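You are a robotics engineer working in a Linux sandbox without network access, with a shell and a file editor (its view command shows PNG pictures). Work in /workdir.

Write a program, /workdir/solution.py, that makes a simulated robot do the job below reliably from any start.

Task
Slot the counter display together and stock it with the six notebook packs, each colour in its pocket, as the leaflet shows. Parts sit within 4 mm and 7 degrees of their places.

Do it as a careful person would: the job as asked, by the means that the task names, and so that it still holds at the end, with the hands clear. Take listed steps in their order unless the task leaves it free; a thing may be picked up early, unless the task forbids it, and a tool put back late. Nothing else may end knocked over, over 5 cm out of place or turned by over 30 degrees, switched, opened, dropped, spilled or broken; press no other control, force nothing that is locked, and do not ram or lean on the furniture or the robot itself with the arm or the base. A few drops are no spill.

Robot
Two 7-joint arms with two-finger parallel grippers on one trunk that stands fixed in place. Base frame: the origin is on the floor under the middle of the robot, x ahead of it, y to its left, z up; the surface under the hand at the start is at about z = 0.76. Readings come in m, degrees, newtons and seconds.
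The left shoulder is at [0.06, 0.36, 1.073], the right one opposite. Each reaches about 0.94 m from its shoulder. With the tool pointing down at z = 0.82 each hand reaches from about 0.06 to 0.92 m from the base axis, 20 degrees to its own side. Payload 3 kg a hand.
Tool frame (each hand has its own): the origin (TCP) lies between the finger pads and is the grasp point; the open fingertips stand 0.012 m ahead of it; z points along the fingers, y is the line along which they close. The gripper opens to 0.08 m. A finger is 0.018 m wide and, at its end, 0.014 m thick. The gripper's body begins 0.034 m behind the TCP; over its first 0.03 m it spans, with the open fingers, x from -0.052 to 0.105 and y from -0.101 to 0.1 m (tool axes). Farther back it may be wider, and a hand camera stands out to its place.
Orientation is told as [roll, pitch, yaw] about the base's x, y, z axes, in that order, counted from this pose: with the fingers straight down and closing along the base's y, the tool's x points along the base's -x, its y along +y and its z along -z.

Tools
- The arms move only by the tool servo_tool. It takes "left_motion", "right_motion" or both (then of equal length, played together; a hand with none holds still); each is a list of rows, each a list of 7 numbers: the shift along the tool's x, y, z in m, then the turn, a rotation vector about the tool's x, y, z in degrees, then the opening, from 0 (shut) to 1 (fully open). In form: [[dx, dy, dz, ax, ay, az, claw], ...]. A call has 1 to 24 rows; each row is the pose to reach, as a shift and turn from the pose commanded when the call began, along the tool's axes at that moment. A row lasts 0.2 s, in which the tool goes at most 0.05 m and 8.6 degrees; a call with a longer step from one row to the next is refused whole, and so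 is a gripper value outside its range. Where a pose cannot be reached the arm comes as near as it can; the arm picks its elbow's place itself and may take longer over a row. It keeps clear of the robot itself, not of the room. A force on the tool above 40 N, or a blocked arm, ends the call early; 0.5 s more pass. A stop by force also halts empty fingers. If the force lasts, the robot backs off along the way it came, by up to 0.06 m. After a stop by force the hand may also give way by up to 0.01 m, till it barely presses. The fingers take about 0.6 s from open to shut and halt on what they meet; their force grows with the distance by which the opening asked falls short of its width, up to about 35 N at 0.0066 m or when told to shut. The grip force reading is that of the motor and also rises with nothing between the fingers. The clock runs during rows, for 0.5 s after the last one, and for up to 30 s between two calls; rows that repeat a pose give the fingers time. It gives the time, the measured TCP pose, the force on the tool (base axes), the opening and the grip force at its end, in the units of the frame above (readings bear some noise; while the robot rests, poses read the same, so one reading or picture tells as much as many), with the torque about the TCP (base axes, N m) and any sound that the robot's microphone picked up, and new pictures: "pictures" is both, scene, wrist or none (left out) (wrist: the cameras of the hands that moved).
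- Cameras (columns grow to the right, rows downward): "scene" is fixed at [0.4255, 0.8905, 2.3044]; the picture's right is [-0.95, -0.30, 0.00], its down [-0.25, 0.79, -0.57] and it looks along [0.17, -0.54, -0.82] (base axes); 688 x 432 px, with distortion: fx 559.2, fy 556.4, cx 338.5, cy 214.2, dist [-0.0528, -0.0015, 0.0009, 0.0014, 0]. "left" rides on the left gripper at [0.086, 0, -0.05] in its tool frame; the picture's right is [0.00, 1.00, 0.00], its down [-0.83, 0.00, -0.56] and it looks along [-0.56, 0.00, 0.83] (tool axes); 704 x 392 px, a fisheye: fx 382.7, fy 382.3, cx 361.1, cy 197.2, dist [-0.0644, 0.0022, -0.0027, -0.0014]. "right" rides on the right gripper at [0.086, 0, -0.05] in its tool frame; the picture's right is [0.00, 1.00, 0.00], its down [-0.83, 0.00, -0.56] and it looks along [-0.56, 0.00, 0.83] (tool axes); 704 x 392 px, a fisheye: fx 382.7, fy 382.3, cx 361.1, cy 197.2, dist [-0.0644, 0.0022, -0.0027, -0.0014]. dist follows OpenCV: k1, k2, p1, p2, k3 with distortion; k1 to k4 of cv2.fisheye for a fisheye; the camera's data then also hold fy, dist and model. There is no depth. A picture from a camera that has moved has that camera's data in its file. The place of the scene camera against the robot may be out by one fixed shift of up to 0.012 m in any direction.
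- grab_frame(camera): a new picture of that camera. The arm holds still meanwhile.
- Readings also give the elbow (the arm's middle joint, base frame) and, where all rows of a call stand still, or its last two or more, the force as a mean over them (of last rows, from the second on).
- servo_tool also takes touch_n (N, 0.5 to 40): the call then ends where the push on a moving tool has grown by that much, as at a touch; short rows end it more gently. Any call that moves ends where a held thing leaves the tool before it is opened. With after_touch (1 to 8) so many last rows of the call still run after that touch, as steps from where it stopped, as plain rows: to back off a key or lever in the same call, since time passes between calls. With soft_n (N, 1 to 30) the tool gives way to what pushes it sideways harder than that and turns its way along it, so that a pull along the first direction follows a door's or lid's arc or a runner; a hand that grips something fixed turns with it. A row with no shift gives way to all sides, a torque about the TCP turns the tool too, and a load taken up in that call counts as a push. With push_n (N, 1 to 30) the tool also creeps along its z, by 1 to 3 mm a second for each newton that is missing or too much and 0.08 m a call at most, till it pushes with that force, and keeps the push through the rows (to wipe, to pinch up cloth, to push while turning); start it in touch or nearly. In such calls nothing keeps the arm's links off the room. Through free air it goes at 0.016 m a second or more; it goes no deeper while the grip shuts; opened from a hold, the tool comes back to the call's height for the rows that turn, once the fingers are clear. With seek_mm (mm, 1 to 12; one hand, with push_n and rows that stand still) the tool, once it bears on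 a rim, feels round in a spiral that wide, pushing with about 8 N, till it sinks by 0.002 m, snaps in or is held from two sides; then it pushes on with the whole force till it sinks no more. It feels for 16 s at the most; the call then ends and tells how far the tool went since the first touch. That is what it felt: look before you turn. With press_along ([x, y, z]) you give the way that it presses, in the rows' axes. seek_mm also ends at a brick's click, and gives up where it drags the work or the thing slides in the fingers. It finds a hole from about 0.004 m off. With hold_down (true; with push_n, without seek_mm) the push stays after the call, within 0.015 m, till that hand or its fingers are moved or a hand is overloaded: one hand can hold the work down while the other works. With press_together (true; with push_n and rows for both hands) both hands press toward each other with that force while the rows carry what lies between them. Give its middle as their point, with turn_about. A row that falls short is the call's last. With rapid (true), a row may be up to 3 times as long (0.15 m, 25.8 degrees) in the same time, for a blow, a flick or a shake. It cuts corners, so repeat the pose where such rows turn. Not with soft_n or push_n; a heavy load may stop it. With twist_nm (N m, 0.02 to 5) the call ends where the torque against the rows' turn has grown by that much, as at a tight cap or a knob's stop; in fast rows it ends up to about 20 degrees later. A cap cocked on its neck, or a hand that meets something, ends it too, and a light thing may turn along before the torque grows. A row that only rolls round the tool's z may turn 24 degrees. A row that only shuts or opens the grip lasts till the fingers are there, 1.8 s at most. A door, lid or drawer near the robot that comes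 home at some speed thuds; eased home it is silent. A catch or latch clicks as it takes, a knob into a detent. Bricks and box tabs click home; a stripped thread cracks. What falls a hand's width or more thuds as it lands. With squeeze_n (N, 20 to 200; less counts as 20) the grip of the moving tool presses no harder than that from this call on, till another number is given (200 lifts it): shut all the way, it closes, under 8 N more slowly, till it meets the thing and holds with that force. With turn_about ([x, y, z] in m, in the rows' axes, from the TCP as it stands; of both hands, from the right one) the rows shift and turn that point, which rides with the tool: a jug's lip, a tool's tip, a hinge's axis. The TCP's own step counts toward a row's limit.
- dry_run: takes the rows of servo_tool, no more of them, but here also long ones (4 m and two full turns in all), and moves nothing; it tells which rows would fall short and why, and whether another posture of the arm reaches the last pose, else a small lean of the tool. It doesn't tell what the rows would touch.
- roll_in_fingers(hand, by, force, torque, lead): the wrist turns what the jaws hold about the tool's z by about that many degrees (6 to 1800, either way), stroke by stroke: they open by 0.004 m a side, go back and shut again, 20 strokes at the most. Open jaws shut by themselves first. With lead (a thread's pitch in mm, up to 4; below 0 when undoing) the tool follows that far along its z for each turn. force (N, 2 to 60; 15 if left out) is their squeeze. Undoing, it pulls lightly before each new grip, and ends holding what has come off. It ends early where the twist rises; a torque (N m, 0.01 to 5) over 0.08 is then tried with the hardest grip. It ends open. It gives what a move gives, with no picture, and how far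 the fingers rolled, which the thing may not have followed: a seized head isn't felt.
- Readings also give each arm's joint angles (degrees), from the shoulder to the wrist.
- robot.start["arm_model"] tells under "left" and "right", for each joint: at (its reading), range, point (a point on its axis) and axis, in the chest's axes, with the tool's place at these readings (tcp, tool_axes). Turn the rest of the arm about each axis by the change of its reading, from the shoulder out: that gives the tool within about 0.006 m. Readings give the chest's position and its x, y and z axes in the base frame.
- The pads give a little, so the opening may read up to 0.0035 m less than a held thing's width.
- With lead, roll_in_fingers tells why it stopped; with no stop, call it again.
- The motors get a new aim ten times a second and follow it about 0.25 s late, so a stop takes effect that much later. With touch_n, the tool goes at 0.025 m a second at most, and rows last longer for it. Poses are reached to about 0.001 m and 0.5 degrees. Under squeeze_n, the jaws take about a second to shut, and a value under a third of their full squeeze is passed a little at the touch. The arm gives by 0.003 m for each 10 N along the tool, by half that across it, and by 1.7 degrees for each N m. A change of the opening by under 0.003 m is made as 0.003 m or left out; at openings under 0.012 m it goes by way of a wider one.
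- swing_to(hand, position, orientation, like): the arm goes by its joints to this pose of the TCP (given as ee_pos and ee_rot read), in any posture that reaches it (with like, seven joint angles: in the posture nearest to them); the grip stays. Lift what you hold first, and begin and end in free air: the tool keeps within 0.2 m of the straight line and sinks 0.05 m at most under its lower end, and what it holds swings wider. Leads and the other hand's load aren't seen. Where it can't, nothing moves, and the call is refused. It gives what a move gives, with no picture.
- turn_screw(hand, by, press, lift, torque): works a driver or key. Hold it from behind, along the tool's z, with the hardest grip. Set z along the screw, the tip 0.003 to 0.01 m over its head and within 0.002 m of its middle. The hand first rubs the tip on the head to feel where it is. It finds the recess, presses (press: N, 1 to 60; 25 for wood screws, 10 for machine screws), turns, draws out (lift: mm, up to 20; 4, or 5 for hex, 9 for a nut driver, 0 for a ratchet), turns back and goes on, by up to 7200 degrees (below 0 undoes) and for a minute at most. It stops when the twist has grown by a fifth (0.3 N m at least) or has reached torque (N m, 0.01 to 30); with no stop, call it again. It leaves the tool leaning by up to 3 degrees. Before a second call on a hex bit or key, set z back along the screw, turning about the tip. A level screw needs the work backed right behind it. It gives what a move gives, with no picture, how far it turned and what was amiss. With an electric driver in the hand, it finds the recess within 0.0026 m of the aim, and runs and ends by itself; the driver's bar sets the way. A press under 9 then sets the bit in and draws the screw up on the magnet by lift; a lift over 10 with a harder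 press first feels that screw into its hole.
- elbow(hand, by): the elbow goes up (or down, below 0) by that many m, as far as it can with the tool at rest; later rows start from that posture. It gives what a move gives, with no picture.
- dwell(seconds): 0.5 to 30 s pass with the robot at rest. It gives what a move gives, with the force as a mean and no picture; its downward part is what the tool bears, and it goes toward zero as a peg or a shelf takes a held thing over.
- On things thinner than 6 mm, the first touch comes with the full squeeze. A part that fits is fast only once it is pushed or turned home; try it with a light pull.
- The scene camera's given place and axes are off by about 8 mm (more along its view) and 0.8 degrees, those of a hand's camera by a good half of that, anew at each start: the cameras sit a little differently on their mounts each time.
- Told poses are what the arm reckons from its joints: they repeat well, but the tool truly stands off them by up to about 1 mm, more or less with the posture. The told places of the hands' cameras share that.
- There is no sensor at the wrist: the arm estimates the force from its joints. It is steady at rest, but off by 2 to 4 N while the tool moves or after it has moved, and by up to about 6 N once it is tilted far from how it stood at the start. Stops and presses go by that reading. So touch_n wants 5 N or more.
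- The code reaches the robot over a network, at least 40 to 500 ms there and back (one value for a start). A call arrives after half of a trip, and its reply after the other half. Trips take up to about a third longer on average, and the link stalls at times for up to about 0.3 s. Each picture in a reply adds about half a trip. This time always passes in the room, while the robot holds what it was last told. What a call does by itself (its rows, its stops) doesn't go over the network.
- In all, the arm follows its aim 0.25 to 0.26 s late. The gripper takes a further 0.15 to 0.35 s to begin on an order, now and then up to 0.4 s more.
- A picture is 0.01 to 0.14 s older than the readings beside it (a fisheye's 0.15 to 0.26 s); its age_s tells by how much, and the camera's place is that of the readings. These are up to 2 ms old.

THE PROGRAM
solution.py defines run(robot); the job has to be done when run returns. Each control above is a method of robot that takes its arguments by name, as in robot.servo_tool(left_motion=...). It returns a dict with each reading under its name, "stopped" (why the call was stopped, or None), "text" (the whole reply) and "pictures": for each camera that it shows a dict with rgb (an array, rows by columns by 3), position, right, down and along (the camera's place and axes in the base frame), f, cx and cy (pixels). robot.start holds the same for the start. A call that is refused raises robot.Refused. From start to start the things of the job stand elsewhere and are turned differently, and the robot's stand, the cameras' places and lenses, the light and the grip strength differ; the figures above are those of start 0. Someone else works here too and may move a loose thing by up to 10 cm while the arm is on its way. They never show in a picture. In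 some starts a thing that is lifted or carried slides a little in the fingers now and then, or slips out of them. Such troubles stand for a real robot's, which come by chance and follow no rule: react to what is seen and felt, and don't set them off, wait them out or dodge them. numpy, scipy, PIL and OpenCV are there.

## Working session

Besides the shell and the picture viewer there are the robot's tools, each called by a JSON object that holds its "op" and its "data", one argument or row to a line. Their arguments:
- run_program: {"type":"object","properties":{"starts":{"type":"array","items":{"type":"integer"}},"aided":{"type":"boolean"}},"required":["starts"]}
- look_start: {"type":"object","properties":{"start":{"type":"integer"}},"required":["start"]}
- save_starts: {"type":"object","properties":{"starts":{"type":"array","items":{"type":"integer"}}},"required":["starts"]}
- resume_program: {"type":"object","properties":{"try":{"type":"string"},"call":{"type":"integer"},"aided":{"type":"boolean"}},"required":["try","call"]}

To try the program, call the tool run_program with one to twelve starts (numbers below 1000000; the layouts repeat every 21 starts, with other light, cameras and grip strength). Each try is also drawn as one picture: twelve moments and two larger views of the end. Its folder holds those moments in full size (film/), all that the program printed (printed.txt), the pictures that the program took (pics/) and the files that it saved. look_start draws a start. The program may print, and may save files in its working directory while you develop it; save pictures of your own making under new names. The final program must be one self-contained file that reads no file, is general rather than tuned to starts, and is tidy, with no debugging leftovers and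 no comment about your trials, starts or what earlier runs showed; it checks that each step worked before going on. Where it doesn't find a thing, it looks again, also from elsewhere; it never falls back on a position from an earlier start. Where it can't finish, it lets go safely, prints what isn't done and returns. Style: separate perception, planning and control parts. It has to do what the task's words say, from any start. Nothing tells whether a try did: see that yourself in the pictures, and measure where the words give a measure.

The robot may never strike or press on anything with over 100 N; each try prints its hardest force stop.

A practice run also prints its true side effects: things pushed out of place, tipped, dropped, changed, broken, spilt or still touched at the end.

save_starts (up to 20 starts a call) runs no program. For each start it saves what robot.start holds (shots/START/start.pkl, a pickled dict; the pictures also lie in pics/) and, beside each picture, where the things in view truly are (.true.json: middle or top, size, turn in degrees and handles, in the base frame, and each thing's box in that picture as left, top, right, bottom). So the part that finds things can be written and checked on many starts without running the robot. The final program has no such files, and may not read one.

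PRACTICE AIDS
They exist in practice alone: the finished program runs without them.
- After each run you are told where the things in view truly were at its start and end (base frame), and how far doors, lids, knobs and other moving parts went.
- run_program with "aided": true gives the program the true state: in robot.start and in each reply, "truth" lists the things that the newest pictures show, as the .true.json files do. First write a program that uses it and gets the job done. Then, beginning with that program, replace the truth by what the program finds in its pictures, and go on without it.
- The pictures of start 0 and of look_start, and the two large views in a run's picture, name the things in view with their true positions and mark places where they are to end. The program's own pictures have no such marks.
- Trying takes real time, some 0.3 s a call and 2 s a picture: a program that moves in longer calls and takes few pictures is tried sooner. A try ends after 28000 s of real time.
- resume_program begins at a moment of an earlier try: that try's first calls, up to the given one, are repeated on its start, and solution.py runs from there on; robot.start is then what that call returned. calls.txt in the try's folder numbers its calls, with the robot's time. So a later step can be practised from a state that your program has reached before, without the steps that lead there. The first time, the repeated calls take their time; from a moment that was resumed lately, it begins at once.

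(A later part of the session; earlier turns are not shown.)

```bash
cd /workdir && sed -n 350,700p src/e_job.py; cat dev/hooks.py dev/tail.py build.py
```

```text
                return
            free = [riser for riser in risers if plan_grasp(riser, table.scene())]
            riser = max(free or risers, key=lambda body: body.middle[2])
            if not free and riser.pose[2, 2] > 0.99 and self.nudge(riser):
                continue
            goals = itertools.tee(itertools.islice(goals_for(riser), 40))
            goal = next(itertools.chain((goal for goal in goals[0] if plan_grasp(riser, table.scene(), goal)), goals[1]), None)
            if goal is None:
                raise Trouble(f"there is no room for the {riser.name}")
            self.put_down(*self.pick(riser, goal))
        raise Trouble("the risers could not be set aside")

    def bring_plinth(self):
        """Slides the plinth to where both hands reach all of it, and turns it to face the robot."""
        table, plinth = self.table, self.table.display[0]
        self.site = plan_site(plinth, table.racked)
        for attempt in range(12):
            distance, angle = gap_between(plinth.pose, self.site)
            slack = 1 + attempt // 8
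            if distance < slack * SITE_SHIFT and angle < slack * SITE_TURN:
                self.site = plinth.pose
                return
            self.clear_away(swept_by(plinth, self.site))
            if distance > SITE_SHIFT * (1 if angle < SITE_TURN else 1.6):
                self.drag_plinth()
            else:
                self.turn_plinth()
        raise Trouble("the plinth could not be brought within reach")

    def drag_plinth(self):
        display = self.table.display
        plan = plan_drag(display[0], self.site, self.table.scene(without=display))
        if plan is None:
            raise Trouble("no hand gets at the plinth")
        self.drag(display, *plan, 15)

    def turn_plinth(self):
        arms, display = self.arms, self.table.display
        plan = plan_turn(display[0], self.site, self.table.scene(without=display))
        if plan is None:
            plan = plan_turn(display[0], self.site, self.table.racked)
            if plan is None:
                raise Trouble("there is no room to turn the plinth")
            hands = [body for grip in plan[0].values() for place in plan[1] for body in hand_bodies(place @ grip, 0)]
            self.clear_away(swept_by(display[0], self.site) + hands)
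        grips, places = plan
        tools = {hand: places[0] @ grip for hand, grip in grips.items()}
        if not self.hover(tools, display):
            return
        down = {hand: [raised(tool, lift) for lift in np.linspace(0.045, 0, 10)] for hand, tool in tools.items()}
        if not arms.follow(down, touch_n=10):
            arms.carry_between([np.eye(4)] * 10)
            arms.carry_between([place @ inverse(places[0]) for place in places])
            place_bodies(display, places[-1])
            apart = unit(arms.tool("left")[:3, 3] - arms.tool("right")[:3, 3])
            arms.follow({hand: [pose(apart * SIDE[hand] * 0.008) @ arms.aim[hand]] * 2 for hand in HANDS})
        self.rise_and_see(HANDS, display)

    def calibrate(self):
        plinth, views = self.table.display[0], []
        for hand in HANDS:
            for bearing, distance in ((0, 0.24), (85, 0.3), (160, 0.24), (60, 0.2)):
                views.append(self.look_at(hand, plinth.middle, (bearing, bearing - 20, bearing + 20),
                                          distances=distance + np.array([0, 0.04, 0.08, 0.14]), slants=((60, 0),)))
        self.locate(self.table.display, views)
        self.table.calibrate(views, [self.table.display])

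    def fixtures(self, rack):
        """The things round a rack that cannot be set aside."""
        return [body for group in (self.table.display, *self.table.racks) if group is not rack for body in group]

    def slide_rack(self, rack, place):
        """Slides a rack over the table by one of the parts in it."""
        self.clear_away([Body(rack[0].kind, place)])
        hand = self.take(lambda: plan_handle(rack, place, self.table.scene(without=rack)), rack[0].name)
        motion = place @ inverse(rack[0].pose)
        self.arms.follow({hand: leg(hand, self.arms.aim[hand], motion @ self.arms.aim[hand], 0.005, 2)})
        move_bodies(rack, motion)
        self.let_go(hand)

    def pull_rack(self, rack):
        place = plan_pull(rack, self.fixtures(rack))
        if place is not None:
            self.homes.setdefault(rack[0], rack[0].pose)
            self.slide_rack(rack, place)

    def return_rack(self):
        """The board rack goes back as soon as its far parts are out."""
        rack = self.table.racks[0]
        home = self.homes.get(rack[0], rack[0].pose)
        if rack[1:] and gap_between(rack[0].pose, home)[0] > 0.03 and all_handy(rack, home, self.fixtures(rack)):
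            self.slide_rack(rack, home)

    # ---- Fitting a part

    def goal_for(self, part, step):
        table = self.table
        return Goal(part, table.display[0].pose @ step.place, table.scene(), POCKETED.get(part.kind, 0.0))

    def choose(self, step):
        """The handiest part for the step, brought within reach if need be."""
        table = self.table

        def cost(part):
            return cost_of(plan_grasp(part, table.scene(), self.goal_for(part, step)))

        parts = [part for part in table.scene(without=table.display) if part.name == step.name]
        part = min(parts, key=lambda part: (part.kind != "panel" and cost(part), part.middle[0]))
        group = table.group_of(part)
        if part is group[0]:
            if cost(part) == np.inf:
                self.clear_away([])
        elif part.kind == "post":
            if group[0] not in self.homes and max(map(cost, group[1:])) == np.inf:
                self.pull_rack(group)
        elif cost(part) == np.inf and not all_handy([group[0], part], group[0].pose, self.fixtures(group)):
            self.pull_rack(group)
        return part

    def height_over(self, hand, place):
        """How high the held part is over that place on the plinth."""
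        return (self.arms.tool(hand) - self.table.display[0].pose @ place @ self.held[hand].grip)[2, 3]

    def carry_over(self, hand, place, lift):
        return self.table.display[0].pose @ raised(place, lift) @ self.held[hand].grip

    def measure_hold(self, hand, watcher):
        """Measures how the part sits in the fingers and where the display stands, from the holding
        hand's view and the other's."""
        hold, views, tool = self.held[hand], [self.view(hand), watcher], self.arms.tool(hand)
        hold.part.pose = tool @ inverse(hold.grip)
        self.locate(self.table.display, views, 0.004)
        if not self.table.measure_held(views, hold.part, tool):
            raise Trouble(f"the {hold.part.name} is not to be seen in the fingers")
        hold.grip = inverse(hold.part.pose) @ tool

    def align(self, hand, place, lift):
        """Brings the held part that high over its place, till the pictures show it there."""
        part = self.held[hand].part
        foot = np.outer((-0.5, 0.5), part.shape.size * EX)
        for _ in range(3):
            self.measure_hold(hand, self.view(OTHER[hand]))
            goal = self.table.display[0].pose @ raised(place, lift)
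            miss = np.abs(apply(goal, foot) - apply(part.pose, foot))[:, :2].max()
            self.arms.settle(hand, goal @ self.held[hand].grip, apply(inverse(self.held[hand].grip), foot[1]))
            if miss < 0.0012:
                return

    def feel_length(self, hand, place):
        """Sets a post's foot on the plinth beside its hole, to feel how far it reaches out of the fingers."""
        height, beside = self.height_over(hand, place), pose((-0.4 * place[0, 3], 0, SLOT_DEPTH)) @ place
        self.arms.straight(hand, self.carry_over(hand, beside, height - SLOT_DEPTH))
        if self.lower(hand, self.height_over(hand, beside) + 0.02) > 0.002:
            self.held[hand].grip = raised(self.held[hand].grip, self.height_over(hand, beside))
        self.arms.straight(hand, self.carry_over(hand, beside, 0.015), 0.01)

    def insert(self, hand, place):
        """Brings the held part into its place, as far down as the fingers have room."""
        table, hold = self.table, self.held[hand]
        part, plinth = hold.part, table.display[0]
        entering = entering_pose(part.kind, place)
        low = lift_for([Body(part.kind, np.eye(4))], plinth.pose @ entering, table.display, 0.004) + 0.003 * (part.kind == "post")
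        high = low + 0.04
        self.go(hand, self.carry_over(hand, entering, high))
        bearings = {"panel": (70, 55, 85), "post": (100, 115, 85)}.get(part.kind, (45, 30, 60))
        watcher = self.look_at(OTHER[hand], apply(plinth.pose @ entering, (0, 0, low + 0.02)), bearings)
        for attempt in range(4):
            self.measure_hold(hand, self.view(OTHER[hand]) if attempt else watcher)
            if attempt and part.kind == "post":
                self.feel_length(hand, place)
            self.arms.straight(hand, self.carry_over(hand, entering, max(low, self.height_over(hand, entering))))
            descent = leg(hand, self.arms.aim[hand], self.carry_over(hand, entering, low), 0.005)
            if not self.arms.follow({hand: descent}, touch_n=8):
                self.align(hand, entering, low)
                drop = lift_for(hand_movers(hold.gape), self.carry_over(hand, place, 0), table.display, 0.0015)
                if drop > POCKETED.get(part.kind, 0.0) + 0.004:
                    raise Trouble(f"the {part.name} has slid in the fingers")
                if part.kind == "panel":
                    self.slot_in(hand, entering, place)
                elif part.kind in POCKETED:
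                    self.slide_in(hand, place, drop)
                else:
                    self.work_in(hand, place, drop)
                if self.height_over(hand, place) < max(drop + 0.003, SEATED):
                    return drop
            self.arms.straight(hand, raised(self.arms.aim[hand], high - self.height_over(hand, entering)), 0.01)
        raise Trouble(f"the {part.name} does not go in")

    def work_in(self, hand, place, drop):
        """Lowers the held part into its place. Where it catches, it is wiggled under a light push."""
        part = self.held[hand].part
        for _ in range(4):
            height = self.height_over(hand, place)
            self.lower(hand, height - (drop or -0.0035), 8, [height - NOTCH_ENTRY] * (part.kind in BOARD_HEIGHT))
            height = self.height_over(hand, place)
            if height < max(drop + 0.003, SEATED):
                return
            self.arms.wiggle(hand, raised(self.table.display[0].pose @ place, height), 0.002)
            if not max(drop + 0.003, SEATED) < self.height_over(hand, place) < height - 0.002:
                return

    def slide_in(self, hand, place, drop):
        """A pocket's back wall is higher than its front: the part keeps off that wall till it is
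        past its top, and then goes down close along it."""
        arms = self.arms
        if self.lower(hand, min(0.011, self.height_over(hand, place) - drop)) < 0.002:
            arms.follow({hand: [pose(self.table.display[0].pose[:3, 1] * 0.002) @ arms.aim[hand]] * 2})
            if self.height_over(hand, place) > drop + 0.001:
                self.work_in(hand, place, drop)

    def slot_in(self, hand, entering, place):
        """A panel's back corner finds the slot first; then its foot follows and is levelled."""
        arms, across = self.arms, self.table.display[0].pose[:3, 0]
        grip, deep = self.held[hand].grip, SLOT_DEPTH - 0.012
        for width in (0, 0.003, 0.0045):
            if self.height_over(hand, entering) > deep + 0.003:
                if width:
                    sweep = [across * width * share - 0.001 * EZ for share in np.sin(np.linspace(0, 2 * np.pi, 21))]
                    arms.follow({hand: [pose(shift) @ arms.aim[hand] for shift in sweep]})
                self.lower(hand, self.height_over(hand, entering) - deep, 6)
        if self.height_over(hand, entering) <= deep + 0.003:
            level = arms.aim[hand] @ inverse(entering @ grip) @ place @ grip
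            arms.follow({hand: leg(hand, arms.aim[hand], level, 0.002, 0.8)})
            self.lower(hand, self.height_over(hand, place) + 0.0035)

    def release(self, hand, place, drop):
        """Lets the part go in its place. Where it has a way to slide yet, the fingers guide it."""
        hold = self.held[hand]
        hold.part.pose = self.table.display[0].pose @ place
        self.table.display.append(hold.part)
        if drop:
            self.arms.set_opening(hand, hold.width + 0.003)
        self.let_go(hand)
        self.arms.set_opening(hand, FULL_OPENING)

    def check(self, step, views):
        """Measures where the step's part has come to stand on the display."""
        self.locate(self.table.display, views, 0.004)
        if not (self.table.measure_fitted(views, step.part) and self.table.sits(step.part, step.place)):
            self.table.lose(step.part)
            raise Trouble(f"the {step.name} does not sit in its place")

    def fit(self, step):
        if step not in self.steps_left():
            return
        for hand in HANDS:
            if self.arms.wound_up(hand) and hand not in self.held:
                self.rest(hand)
        if step.part is None:
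            step.part = self.choose(step)
        hand, place = self.pick(step.part, self.goal_for(step.part, step))
        place = inverse(self.table.display[0].pose) @ place
        self.release(hand, place, self.insert(hand, place))
        self.check(step, [self.view(hand), self.view(OTHER[hand])])

    # ---- The whole job

    def steps_left(self):
        return [step for step in self.steps if step.part not in self.table.display]

    def recover(self):
        """Brings hands and beliefs back in order after a step that went wrong."""
        table = self.table
        self.free_hands()
        for hand, hold in list(self.held.items()):
            if hold.part not in [step.part for step in self.steps]:
                self.put_aside(hand)
        for part in list(table.lost):
            steps = [step for step in self.steps_left() if step.name == part.name]
            part.homes += [table.display[0].pose @ step.place for step in steps]
            self.search_for(part)
            for step in steps:
                if table.sits(part, step.place):
                    for other in steps:
                        other.part = part if other is step else None
                    table.remove(part)
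                    table.display.append(part)

    def persist(self, action, *arguments):
        """Does one thing, with fresh attempts where it goes wrong."""
        for attempt in range(ATTEMPTS):
            try:
                if attempt:
                    self.recover()
                return action(*arguments)
            except Trouble as trouble:
                if attempt == ATTEMPTS - 1:
                    raise
                print(f"Trying again: {trouble}.")

    def work(self):
        for action in (self.survey, self.bring_plinth, self.calibrate):
            self.persist(action)
        while self.steps_left():
            self.persist(self.fit, self.steps_left()[0])
            self.persist(self.return_rack)

    def finish(self):
        """Puts down what is still held, and takes the hands clear."""
        with suppress(Trouble):
            self.free_hands()
        for hand in HANDS:
            with suppress(Trouble):
                if hand in self.held:
                    self.put_aside(hand)
                self.rest(hand)


def run(robot):
    job = Job(robot)
    try:
        job.work()
        print("The display is built and stocked.")
    except Trouble as trouble:
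        print(f"Giving up: {trouble}. Not in place: {', '.join(step.name for step in job.steps_left())}.")
    job.finish()
class _Done(BaseException): pass
def _rel(tb, p): return _fmt(inverse(tb.display[0].pose) @ p.pose)
_wrap(Table, 'read', None, lambda s, c, r, views: (_log('read ->', r, *[f"\n      {g[0].kind} {_fmt(g[0].pose)} sup {support(views, g, s.scene()):.2f}" for g in s.groups], [p.name for p in s.racks[1][1:]]), _save('read', views, s.scene(), s.scene(), r is not None)))
_wrap(Table, 'calibrate', None, lambda s, c, r, views, groups: (_log('mounts', *[_d(np.eye(4), s.mounts[h]) for h in HANDS], 'plinth', _fmt(s.display[0].pose)), len(groups) == 1 and _save('calib', views, groups[0], s.scene())))
_wrap(Table, 'confirm', lambda s, v, g, *a, **k: g[0].pose, lambda s, c, r, views, g, *a, **k: ((not r or gap_between(c, g[0].pose)[0] > 0.001) and _log('  confirm', g[0].kind, r, _d(c, g[0].pose), 'sup %.2f' % support(views, g, s.scene())), not r and _save('NOconfirm ' + g[0].kind, views, g, s.scene(), True)))
_wrap(Table, 'find_again', lambda s, v, g: g[0].pose, lambda s, c, r, views, g: (_log('  find_again', g[0].kind, r, _d(c, g[0].pose)), _save('again ' + g[0].kind, views, g, s.scene(), True)))
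_wrap(Table, 'measure_part', lambda s, v, p, *a, **k: p.pose, lambda s, c, r, views, p, *a, **k: (_log('  part', p.name, r, _d(c, p.pose), 'sup %.2f' % support(views, [p], s.scene())), _save('part ' + p.name, views, [p], s.scene(), not r)))
_wrap(Table, 'measure_held', lambda s, v, p, *a, **k: (p.pose, s.display[0].pose), lambda s, c, r, views, p, *a, **k: (_log('  held', r, 'moved', _d(c[0], p.pose), 'disp', _d(c[1], s.display[0].pose), 'rel', _rel(s, p), 'sup', *['%.2f' % support([v], [p], [*s.scene(), p]) for v in views]), _save('held ' + p.name, views, [p, *s.display], [*s.scene(), p], not r)))
def _stage(name):
    def before(s, *a, **k):
        tag = name + (' ' + a[0] if a and isinstance(a[0], str) else '')
        _S['stage'] = _S.get('stage', 0) + 1
        _dump(s, tag); _log('=====', tag)
        if _S['stage'] > _CFG.get('stages', 99): raise _Done()
    _wrap(Job, name, before)
    f = getattr(Job, name)
    def g(s, *a, **k):
        if _CFG.get('skip') and name != _CFG['skip']: return
        _CFG['skip'] = None
        return f(s, *a, **k)
    setattr(Job, name, g)
for _n in ('survey', 'bring_plinth', 'calibrate', 'fit'): _stage(_n)
_wrap(Job, 'close_on', None, lambda s, c, r, p, g: _log(' close_on', p.name, g.hand, _fmt(g.grip @ DOWN), r, 'w', s.arms.opening(g.hand)))
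_wrap(Job, 'lower', None, lambda s, c, r, h, d, *a: _log('  lower %.1f left %.1f' % (d * 1e3, r * 1e3)))
_wrap(Job, 'drag', lambda s, g, h, t, n: _log(' drag', g[0].kind, h, len(t), _fmt(t[0] @ DOWN), _fmt(t[-1] @ DOWN)), lambda s, c, r, g, *a: _log(' dragged to', _fmt(g[0].pose)))
_wrap(Job, 'turn_plinth', lambda s: _log(' turn'), lambda s, c, r, *a: _log(' turned to', _fmt(s.table.display[0].pose)))
_wrap(Job, 'slide_rack', lambda s, r, g: _log(' slide', r[0].kind, _d(r[0].pose, g)))
_wrap(Job, 'nudge', lambda s, r: _log(' nudge', r.kind, _fmt(r.pose)))
_travel = Arms.travel
def _trav(s, hand, path, *a, **k):
    start = s.aim[hand]; q = s.state[hand + '_joint angles']
    try: return _travel(s, hand, path, *a, **k)
    except Trouble:
        _log('TRAVEL FAIL', hand, _fmt(start @ DOWN), '->', _fmt(path[-1] @ DOWN), 'at', _fmt(s.tool(hand) @ DOWN), 'q', q, '->', s.state[hand + '_joint angles'], 'wrist', wrist(hand, start), wrist(hand, path[-1]), 'other', _fmt(s.tool(OTHER[hand]) @ DOWN), 'elbows', s.state['left_elbow'], s.state['right_elbow'], 'WHY', s.robot.r.dry_run(**{hand + '_motion': [[*pose_step(inverse(s.aim[hand]) @ path[-1]).tolist(), 1]]})['text'][:300] if not s.state['stopped'] and _CFG.get('why') else '')
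        raise
Arms.travel = _trav
_wrap(Job, 'insert', None, lambda s, c, r, h, place: _log(' inserted, height %.1f' % (s.height_over(h, place) * 1e3)))
_wrap(Arms, 'unwind', lambda s, h, t: (s.state[h + '_joint angles'], _S['t']), lambda s, c, r, h, t: _log('  unwind', h, c[0], '->', s.state[h + '_joint angles'], '%.1fs' % (_S['t'] - c[1])))
_wrap(Job, 'recover', lambda s: _log('RECOVER', repr(__import__('sys').exc_info()[1])[:200]))
def _fd(s, hand):
    part, grip = s.held[hand]; P = s.arms.tool(hand) @ inverse(grip)
    _log('SLIP', part.name, _fmt(P), 'room below', '%.3f' % clearance([Body(part.kind, np.eye(4))], P, s.table.scene(without=[part]), 0.3)[0])
    if 'riser' not in part.kind and _CFG.get('slipstop'):
        s.arms.robot.grab_frame(camera='scene'); raise _Done()
_wrap(Job, 'find_dropped', _fd)
_wrap(Job, 'lift_out', lambda s, h: _log(' lift', s.held[h][0].name, h))


# ---------------- DEV TAIL ----------------
import pickle as _pk, base64 as _b64, time as _tm, traceback as _tb, zlib as _zl
np.set_printoptions(precision=4, suppress=True, linewidth=220)
_CFG = __CFG__
_S = dict(n=0, t=0.0, truth={}, job=None, k=0, shots={})
def _log(*a):
    line = ' '.join(map(str, (f"[{_S['n']:4d} {_S['t']:6.1f}]", *a))); open('log.txt', 'a').write(line + '\n'); _S['last'] = line[-160:]
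def _fmt(T):
    e = Rotation.from_matrix(T[:3, :3]).as_euler('xyz', degrees=True)
    return '(%.1f %.1f %.1f | %.2f %.2f %.2f)' % (*(T[:3, 3] * 1e3), *e)
def _d(a, b):
    s = pose_step(inverse(a) @ b)
    return '(%.2f %.2f %.2f | %.2f %.2f %.2f)' % (*(s[:3] * 1e3), *s[3:])
class _Robot:
    def __init__(s, r): s.r = r; s.start = r.start; s.Refused = r.Refused; _S['t'] = r.start['time_s']
    def __getattr__(s, name):
        f = getattr(s.r, name)
        def g(**kw):
            _S['n'] += 1
            out = f(**kw); _S['t'] = out.get('time_s', _S['t'])
            if out.get('truth'): _S['truth'] = out['truth']
            if name != 'grab_frame':
                hs = [h for h in HANDS if h + '_motion' in kw or kw.get('hand') == h]
                snd = [l for l in out.get('text', '').split('\n') if 'sound' in l.lower() or 'heard' in l.lower() or 'fell short' in l.lower()]
                if 'push_n' in kw and _CFG.get('pushtext'): _log(out['text'][:400])
                if out.get('stopped') or snd or 'push_n' in kw or _CFG.get('verbose') or 'touch_n' in kw:
                    _log('   .', name, {k: v for k, v in kw.items() if 'motion' not in k}, 'STOP ' + str(out['stopped']).replace('the force on the tool changed by as much as was asked', 'touch').replace('stopped in ', '').replace("; the commanded pose now lies on the row's line, as far along as the tool got", '')[:_CFG.get('stoplen', 60)] if out.get('stopped') else '', *snd,
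                         *[f"{h[0]} {np.array(out[h + '_ee_pos'])} F{out[h + '_contact_force']} w{out[h + '_gripper_width']}" for h in hs])
            return out
        return g
def _overlay(view, bodies, scene, sc=1.5):
    im = cv2.resize(np.ascontiguousarray(view.rgb[:, :, ::-1]), None, fx=sc, fy=sc, interpolation=cv2.INTER_CUBIC)
    for l in outlines([view], bodies, scene, 300):
        for (u, v), o in zip(view.project(l.points), l.borne_out()):
            cv2.circle(im, (int(((u + .5) * sc - .5) * 16), int(((v + .5) * sc - .5) * 16)), 14, (0, 255, 0) if o else (255, 0, 255), -1, cv2.LINE_AA, 4)
    return np.ascontiguousarray(im[::-1, ::-1])
def _save(tag, views, bodies, scene, force=False):
    if not (_CFG.get('overlays') or force): return
    ims = [_overlay(v, bodies, scene, 1.5 if len(views) < 3 else 1) for v in views[:8]]
    nc = 1 if len(ims) < 3 else 2
    while len(ims) % nc: ims.append(ims[0] * 0)
    _S['k'] += 1
    cv2.imwrite(f"o{_S['n']:04d}_{_S['k']:03d}_{tag.replace(' ', '_')}.jpg", np.vstack([np.hstack(ims[i:i + nc]) for i in range(0, len(ims), nc)]))
def _wrap(cls, name, before=None, after=None):
    f = getattr(cls, name)
    def g(self, *a, **k):
        ctx = before(self, *a, **k) if before else None
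        r = f(self, *a, **k)
        if after: after(self, ctx, r, *a, **k)
        return r
    setattr(cls, name, g)
__HOOKS__
class _P(_pk.Pickler):
    def persistent_id(s, o):
        if isinstance(o, Shape): return 'S' + next(k for k, v in SHAPES.items() if v is o)
        if isinstance(o, _Robot): return 'R'
        if isinstance(o, type) and o.__name__ in globals() and globals()[o.__name__] is o and o.__module__ == __name__: return 'C' + o.__name__
        return None
    def reducer_override(s, o):
        if type(o).__module__ == __name__ and not isinstance(o, (type, Shape, _Robot)) and hasattr(o, '__dict__'):
            import copyreg
            return copyreg._reconstructor, (type(o), object, None), {k: v for k, v in o.__dict__.items() if k != 'state'}
        return NotImplemented
class _U(_pk.Unpickler):
    def persistent_load(s, i): return SHAPES[i[1:]] if i[0] == 'S' else _S['robot'] if i == 'R' else globals()[i[1:]]
def _dump(job, tag):
    with open(f"state_{_S['n']:04d}_{tag.replace(' ', '_')}.pkl", 'wb') as f: _P(f).dump(job)
_run = run
def run(robot):
    import io
    _S['robot'] = robot = _Robot(robot)
    if _CFG.get('state'):
        job = _U(io.BytesIO(_zl.decompress(_b64.b64decode(_CFG['state'])))).load()
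        job.arms.state = robot.start; _S['n'] = _CFG['call']
        def init(self, robot): self.__dict__.update(job.__dict__)
        Job.__init__ = init
    t = _tm.process_time()
    try: _run(robot)
    except _Done: _log('DEV STOP')
    except Exception: _log('EXC', '\n'.join(l for l in _tb.format_exc().split('\n') if ('File' in l and not l.endswith(' in g')) or l[:1] not in ' ')[-700:])
    print(_S.get('last', ''))
    _log('end; cpu %.0f' % (_tm.process_time() - t))
    if _CFG.get('shots'): _pk.dump(_S['shots'], open('shots.pkl', 'wb'))
#!/usr/bin/env python3
"""build.py final | build.py [key=value ...] [state=runs/.../state_xxx.pkl]"""
import sys, glob, base64, zlib, re
src = ''.join(open(f).read() for f in sorted(glob.glob('/workdir/src/[a-e]*_*.py')))
if sys.argv[1:] != ['final']:
    cfg = {}; exp = ''
    for a in sys.argv[1:]:
        k, v = a.split('=')
        if k == 'state':
            cfg['state'] = base64.b64encode(zlib.compress(open(v, 'rb').read())).decode()
            cfg['call'] = int(re.search(r'state_(\d+)', v).group(1)); cfg['skip'] = re.search(r'state_\d+_(survey|bring_plinth|calibrate|fit)', v).group(1); print('resume at call', cfg['call'])
        elif k == 'exp': exp = open(v).read()
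        else: cfg[k] = eval(v)
    src += open('/workdir/dev/tail.py').read().replace('__HOOKS__', open('/workdir/dev/hooks.py').read()).replace('__CFG__', repr(cfg)) + exp
compile(src, 'solution.py', 'exec')
open('/workdir/solution.py', 'w').write(src)
print(len(src.splitlines()), 'lines')
```

```bash
cd /workdir && cat dev/paper.py dev/pp.sh dev/last.sh dev/ev.sh dev/lib.py dev/sub.py; ls runs; ls runs/026* | head -30; ls dev
```

```text
# kinematic dry run of the whole job with perfect perception
exec(open('/workdir/dev/lib.py').read())
LAY=pickle.load(open('/workdir/dev/layouts.pkl','rb'))
for s,p in {0:(.8946,-.356,-87),1:(.970,-.366,-99),9:(.933,-.388,-115),6:(.90,-.40,-110),15:(.93,-.40,-80),19:(.91,-.43,-100)}.items(): LAY[s]['post stand']=pose((*p[:2],.76),p[2])
class Fake:
    class Refused(Exception): pass
    def __init__(s,st):
        s.start=st; s.T={h:pose(st[h+'_ee_pos'])@DOWN for h in HANDS}; s.w={h:.08 for h in HANDS}; s.n=0; s.rows=0; s.pics=0; s.worst=(1,''); s.grab={}
    def servo_tool(s,**kw):
        s.n+=1
        for h in HANDS:
            rows=kw.get(h+'_motion')
            if rows:
                P=[s.T[h]]+[s.T[h]@step_pose(r[:6]) for r in rows]; s.rows+=len(rows)
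                for a,b in zip(P,P[1:]):
                    d,an=gap_between(a,b); assert d<=.05 and an<=8.6,(d,an)
                    W=Wrist(h,b)
                    for bad,tag in ((W.stretch>.7145,'REACH'),(abs(W.twist)>162,'TWIST'),(tilt_of(b)>25 and not (W.bend<145 and W.roll<min(140,6*W.bend)),'BEND')):
                        if bad and log[-1:]!=[tag]: log.append(tag)
                s.T[h]=rigid(P[-1]); s.w[h]=rows[-1][6]*.08
                if h in s.grab: s.w[h]=max(s.w[h],s.grab[h])
                if h in job.held: s.w[h]=max(s.w[h],job.held[h].width)
        if s.n>12:
            c=clearance(hand_movers(.08),inverse(s.T['right'])@s.T['left'],hand_movers(.08))[0]
            if c<.02: log.append('HANDS%.0f'%(c*1e3))
        out={'stopped':None}
        for h in HANDS:
            out.update({h+'_ee_pos':s.T[h][:3,3],h+'_ee_rot':Rotation.from_matrix((s.T[h]@DOWN)[:3,:3]).as_euler('xyz',degrees=True),h+'_gripper_width':s.w[h],h+'_contact_force':[0,0,10],h+'_joint angles':[0]*7})
        return out
def view(self,hand): fake.pics+=1; return None
Handling.view=view
def read(self,views):
    for g in [self.display,*self.racks]: place_bodies(g,L[g[0].kind])
    self.loose=[[Body(*r)] for r in L['risers']]
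    for p,c in zip(self.racks[1][1:],['red','purple','pink','blue','orange','green']): p.name=c+' pack'
Table.read=read; Table.calibrate=lambda *a:None; Table.confirm=Table.measure_part=Table.measure_held=Table.measure_offered=lambda *a,**k:True
co=Handling.close_on
def close_on(self,g):
    part=g.part; fake.grab={g.hand:g.width}; r=co(self,g); fake.grab={}
    pt=tilt_of(part.pose@g.grip); cam=apply(g.grip,CAMERA_IN_TOOL)
    log.append(f"{part.name.replace(' ','')[:6]}:{g.hand[0]}{g.grip[0,3]*1e3:.0f}d{g.depth*1e3:.0f}"+(f"p{pt:.0f}{'u' if cam[2]>g.grip[2,3]+.045 else 'd'}" if pt>1 else '')+(f"c{g.cost:.1f}" if g.cost>1.5 or part.kind=='post' else ''))
    return r
Handling.close_on=close_on
pr=Job.slide_rack
def pull(self,r,g): log.append('S%.0f/%.0f['%(gap_between(g,r[0].pose)[0]*1e3,gap_between(g,r[0].pose)[1])); pr(self,r,g); log.append(']')
Job.slide_rack=pull
dp=Handling.drag
def drag(self,g,h,t,n): log.append('d%s%d'%(h[0],len(t))); dp(self,g,h,t,n)
Handling.drag=drag
lo=Handling.lower
Handling.lower=lambda self,h,d,*a: (lo(self,h,d,*a)+(0.004 if d==0.012 else 0))
pt=plan_turn
def plan_turn(*a):
    r=pt(*a); log.append('turn%.0f'%turn_to(r[1][0],r[1][-1]) if r else 'NOTURN'); return r
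nu=Handling.nudge
def nudge(self,r): b=r.pose; k=nu(self,r); log.append('NUDGE%.0f'%(gap_between(b,r.pose)[0]*1e3)); return k
Handling.nudge=nudge
ho=Handling.hand_over
def hand_over(self,*a): log.append('OVER'); ho(self,*a)
Handling.hand_over=hand_over
rl=Job.release
def release(self,h,p,d):
    if d: log.append('v%.0f'%(d*1e3))
    rl(self,h,p,d)
Job.release=release
ro=route
def route(*a):
    p,r=ro(*a)
    if r<.001: log.append('room%.0f'%(r*1e3))
    return p,r
ATTEMPTS=1
def setup(s):
    global L,fake,job,log
    L=LAY[s]; fake=Fake(pickle.load(open(f'/workdir/shots/{s}/start.pkl','rb'))); job=Job(fake); log=[]
if __name__=='__main__':
  for s in map(int,sys.argv[1:]):
    setup(s); t=time.time()
    try: job.work(); job.finish()
    except Trouble as e: log.append('TROUBLE '+str(e))
    print(s,job.site[:2,3],' '.join(log),f'| {fake.n} calls {fake.pics} pics {time.time()-t:.0f}s',flush=True)
cd /workdir/dev
F='s/panel:l57d40/P/g; s/lowris/lr/g; s/tallri/tr/g; s/ calls.*pics//; s/priceb/b1/; s/lowboa/b2/; s/highbo/b3/; s/tallbo/b4/; s/header/H/g; s/bluepa/k1/; s/orange/k2/; s/redpac/k3/; s/greenp/k4/; s/pinkpa/k5/; s/purple/k6/'
(python paper.py 0 1 2 3 4 5 6 7 8 9 > /tmp/p1 2>&1 &  python paper.py 10 11 12 13 14 15 16 17 18 19 >/tmp/p2 2>&1; wait); cat /tmp/p1 /tmp/p2 | sed -e "$F" | cut -c1-560
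d=$(ls -d /workdir/runs/* | tail -${2:-1} | head -1); echo $d; cut -c1-${1:-200} $d/log.txt | grep -v "touch_n': [0-9.]*}  " | sed 's/  */ /g; s/servo_tool //; s/touch_n/t/'
# usage: ev.sh RUNPREFIX [width]  -> notable events of each start
for d in /workdir/runs/$1_*; do echo "## $(basename $d)"; grep -E "RECOVER|SLIP|FAIL|EXC|Error|Trouble:|limit|again|False|nudge|end;|DEV|GAVE|LOST|FOUND" $d/log.txt | sed 's/  */ /g; s/servo_tool //; s/the commanded pose is now the measured one//' | cut -c1-${2:-170}; done
import sys, pickle, time, glob
import numpy as np
np.set_printoptions(precision=4,suppress=True,linewidth=200)
src="".join(open(f).read() for f in sorted(glob.glob("/workdir/src/[a-e]*_*.py")))
exec(compile(src,'solution','exec'))
def mkview(p,mount=np.eye(4)):
    T=np.eye(4); T[:3,3],T[:3,:3]=p['ee']; far=pose((0,0,5))
    h=p['hand']; o='left' if h=='right' else 'right'
    return View(p,h,mount,{h:T,o:far},{h:p['width'],o:0.08})
def overlay(view,bodies,scene,sc=2,crop=None,match=True):
    im=cv2.resize(np.ascontiguousarray(view.rgb[:,:,::-1]),None,fx=sc,fy=sc,interpolation=cv2.INTER_CUBIC)
    for l in outlines([view],bodies,scene,2000):
        px=view.project(l.points); ok=l.borne_out()
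        for (u,v),o in zip(px,ok):
            cv2.circle(im,(int(((u+.5)*sc-.5)*16),int(((v+.5)*sc-.5)*16)),14,(0,255,0) if o else (255,0,255),-1,cv2.LINE_AA,4)
    return np.ascontiguousarray(im[::-1,::-1])
def mosaic(ims,nc,fn='/workdir/v/a.png'):
    ims=list(ims)
    while len(ims)%nc: ims.append(ims[0]*0)
    cv2.imwrite(fn,np.vstack([np.hstack(ims[i:i+nc]) for i in range(0,len(ims),nc)]))
def at(kind,contents,place):
    g=loaded(kind,contents); place_bodies(g,place); return g
import json, os
_CAM=np.eye(4); _CAM[:3,:3]=np.array([[0,1,0],[-0.829,0,-0.559],[-0.559,0,0.829]]).T; _CAM[:3,3]=[0.086,0,-0.05]; _CAM=rigid(_CAM)
class _U(pickle.Unpickler):
    def persistent_load(s,i): return SHAPES[i[1:]] if i[0]=='S' else None if i=='R' else globals()[i[1:]]
def rundir(run): return sorted(glob.glob(f'/workdir/runs/{run}*'))[0]
def load_state(run,call):
    fs=sorted(glob.glob(rundir(run)+'/state_*.pkl')); f=[x for x in fs if int(os.path.basename(x)[6:10])<=call][-1]
    return _U(open(f,'rb')).load()
def picfile(run,call):
    d=rundir(run)
    files=sorted((f for f in glob.glob(d+'/pics/*.png') if not os.path.basename(f).startswith('000_')),key=lambda f:int(os.path.basename(f).split('_')[0]))
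    grabs=[int(l.split()[0]) for l in open(d+'/calls.txt') if 'grab_frame' in l]
    return files[-len(grabs):][int(np.argmin([abs(g-call) for g in grabs]))]
def view_of(run,call,mounts,width=0.08):
    f=picfile(run,call); p=json.load(open(f[:-4]+'.json')); p['rgb']=cv2.imread(f)[:,:,::-1].copy()
    h='left' if 'left' in os.path.basename(f) else 'right'; T=np.eye(4); T[:3,:3]=np.array([p['right'],p['down'],p['along']]).T; T[:3,3]=p['position']
    return View(p,h,mounts[h],{h:rigid(T)@inverse(_CAM),OTHER[h]:pose((0,0,5))},{h:width,OTHER[h]:0.08})
def fmt(T):
    e=Rotation.from_matrix(T[:3,:3]).as_euler('xyz',degrees=True); return '(%.1f %.1f %.1f | %.2f %.2f %.2f)'%(*(T[:3,3]*1e3),*e)
def dd(a,b):
    s=pose_step(inverse(a)@b); return '(%.2f %.2f %.2f | %.2f %.2f %.2f)'%(*(s[:3]*1e3),*s[3:])
T='/workdir/src/bc_table.py'
A,B,S,C,D,J=['/workdir/src/'+n+'.py' for n in ('a_model','b_perception','bb_search','c_planning','d_control','e_job')]
def sub(f, a, b):
    s=open(f).read(); assert s.count(a)==1, (f,a,s.count(a)); open(f,'w').write(s.replace(a,b))
def between(f, a, b, new):
    s=open(f).read(); assert s.count(a)==1,(a,s.count(a)); i=s.index(a); j=s.index(b,i) if b else len(s); open(f,'w').write(s[:i]+new+s[j:])
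002_start0
003_start0
004_start0
005_start0
005_start1
005_start12
005_start17
005_start4
005_start9
006_start0
007_start0
008_start0
009_start0
010_start0
011_start0
012_start0
013_start0
014_start0
015_start0
016_start0
017_start0
018_start0
019_start0
020_start0
021_start0
022_start0
023_start0
024_start0
025_start0
025_start1
025_start3
025_start4
025_start8
025_start9
026_start0
026_start10
026_start11
026_start13
026_start14
026_start2
026_start3
026_start4
026_start5
026_start6
026_start7
026_start9
runs/026_start0:
log.txt
pics
printed.txt
solution.py
state_0000_survey.pkl

runs/026_start10:
calls.txt
film
film.png
log.txt
o0197_001_NOconfirm_low_riser.jpg
o0199_002_again_low_riser.jpg
pics
printed.txt
solution.py
state_0000_survey.pkl
state_0014_bring_plinth.pkl
state_0073_calibrate.pkl
state_0094_fit_panel.pkl
state_0142_fit_panel.pkl
state_0187_fit_panel.pkl
state_0260_fit_price_board.pkl
state_0291_fit_low_board.pkl
state_0330_fit_high_board.pkl
state_0365_fit_tall_board.pkl

runs/026_start11:
calls.txt
base.py
ev.sh
he0_left.npy
he0_right.npy
hooks.py
last.sh
lay.py
layouts.pkl
lib.py
m1.py
m2.py
m3.py
m4.py
m5.py
m6.py
m7.py
meas.py
mini.py
paper.py
pfit.py
pic.py
pp.sh
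show.py
slips.py
sub.py
survey_old.py
t1.py
t10.py
t11.py
t12.py
t13.py
t14.py
t2.py
t3.py
t4.py
t5.py
t6.py
t7.py
t8.py
t9.py
tail.py
x_board.py
x_grip.py
x_press.py
```

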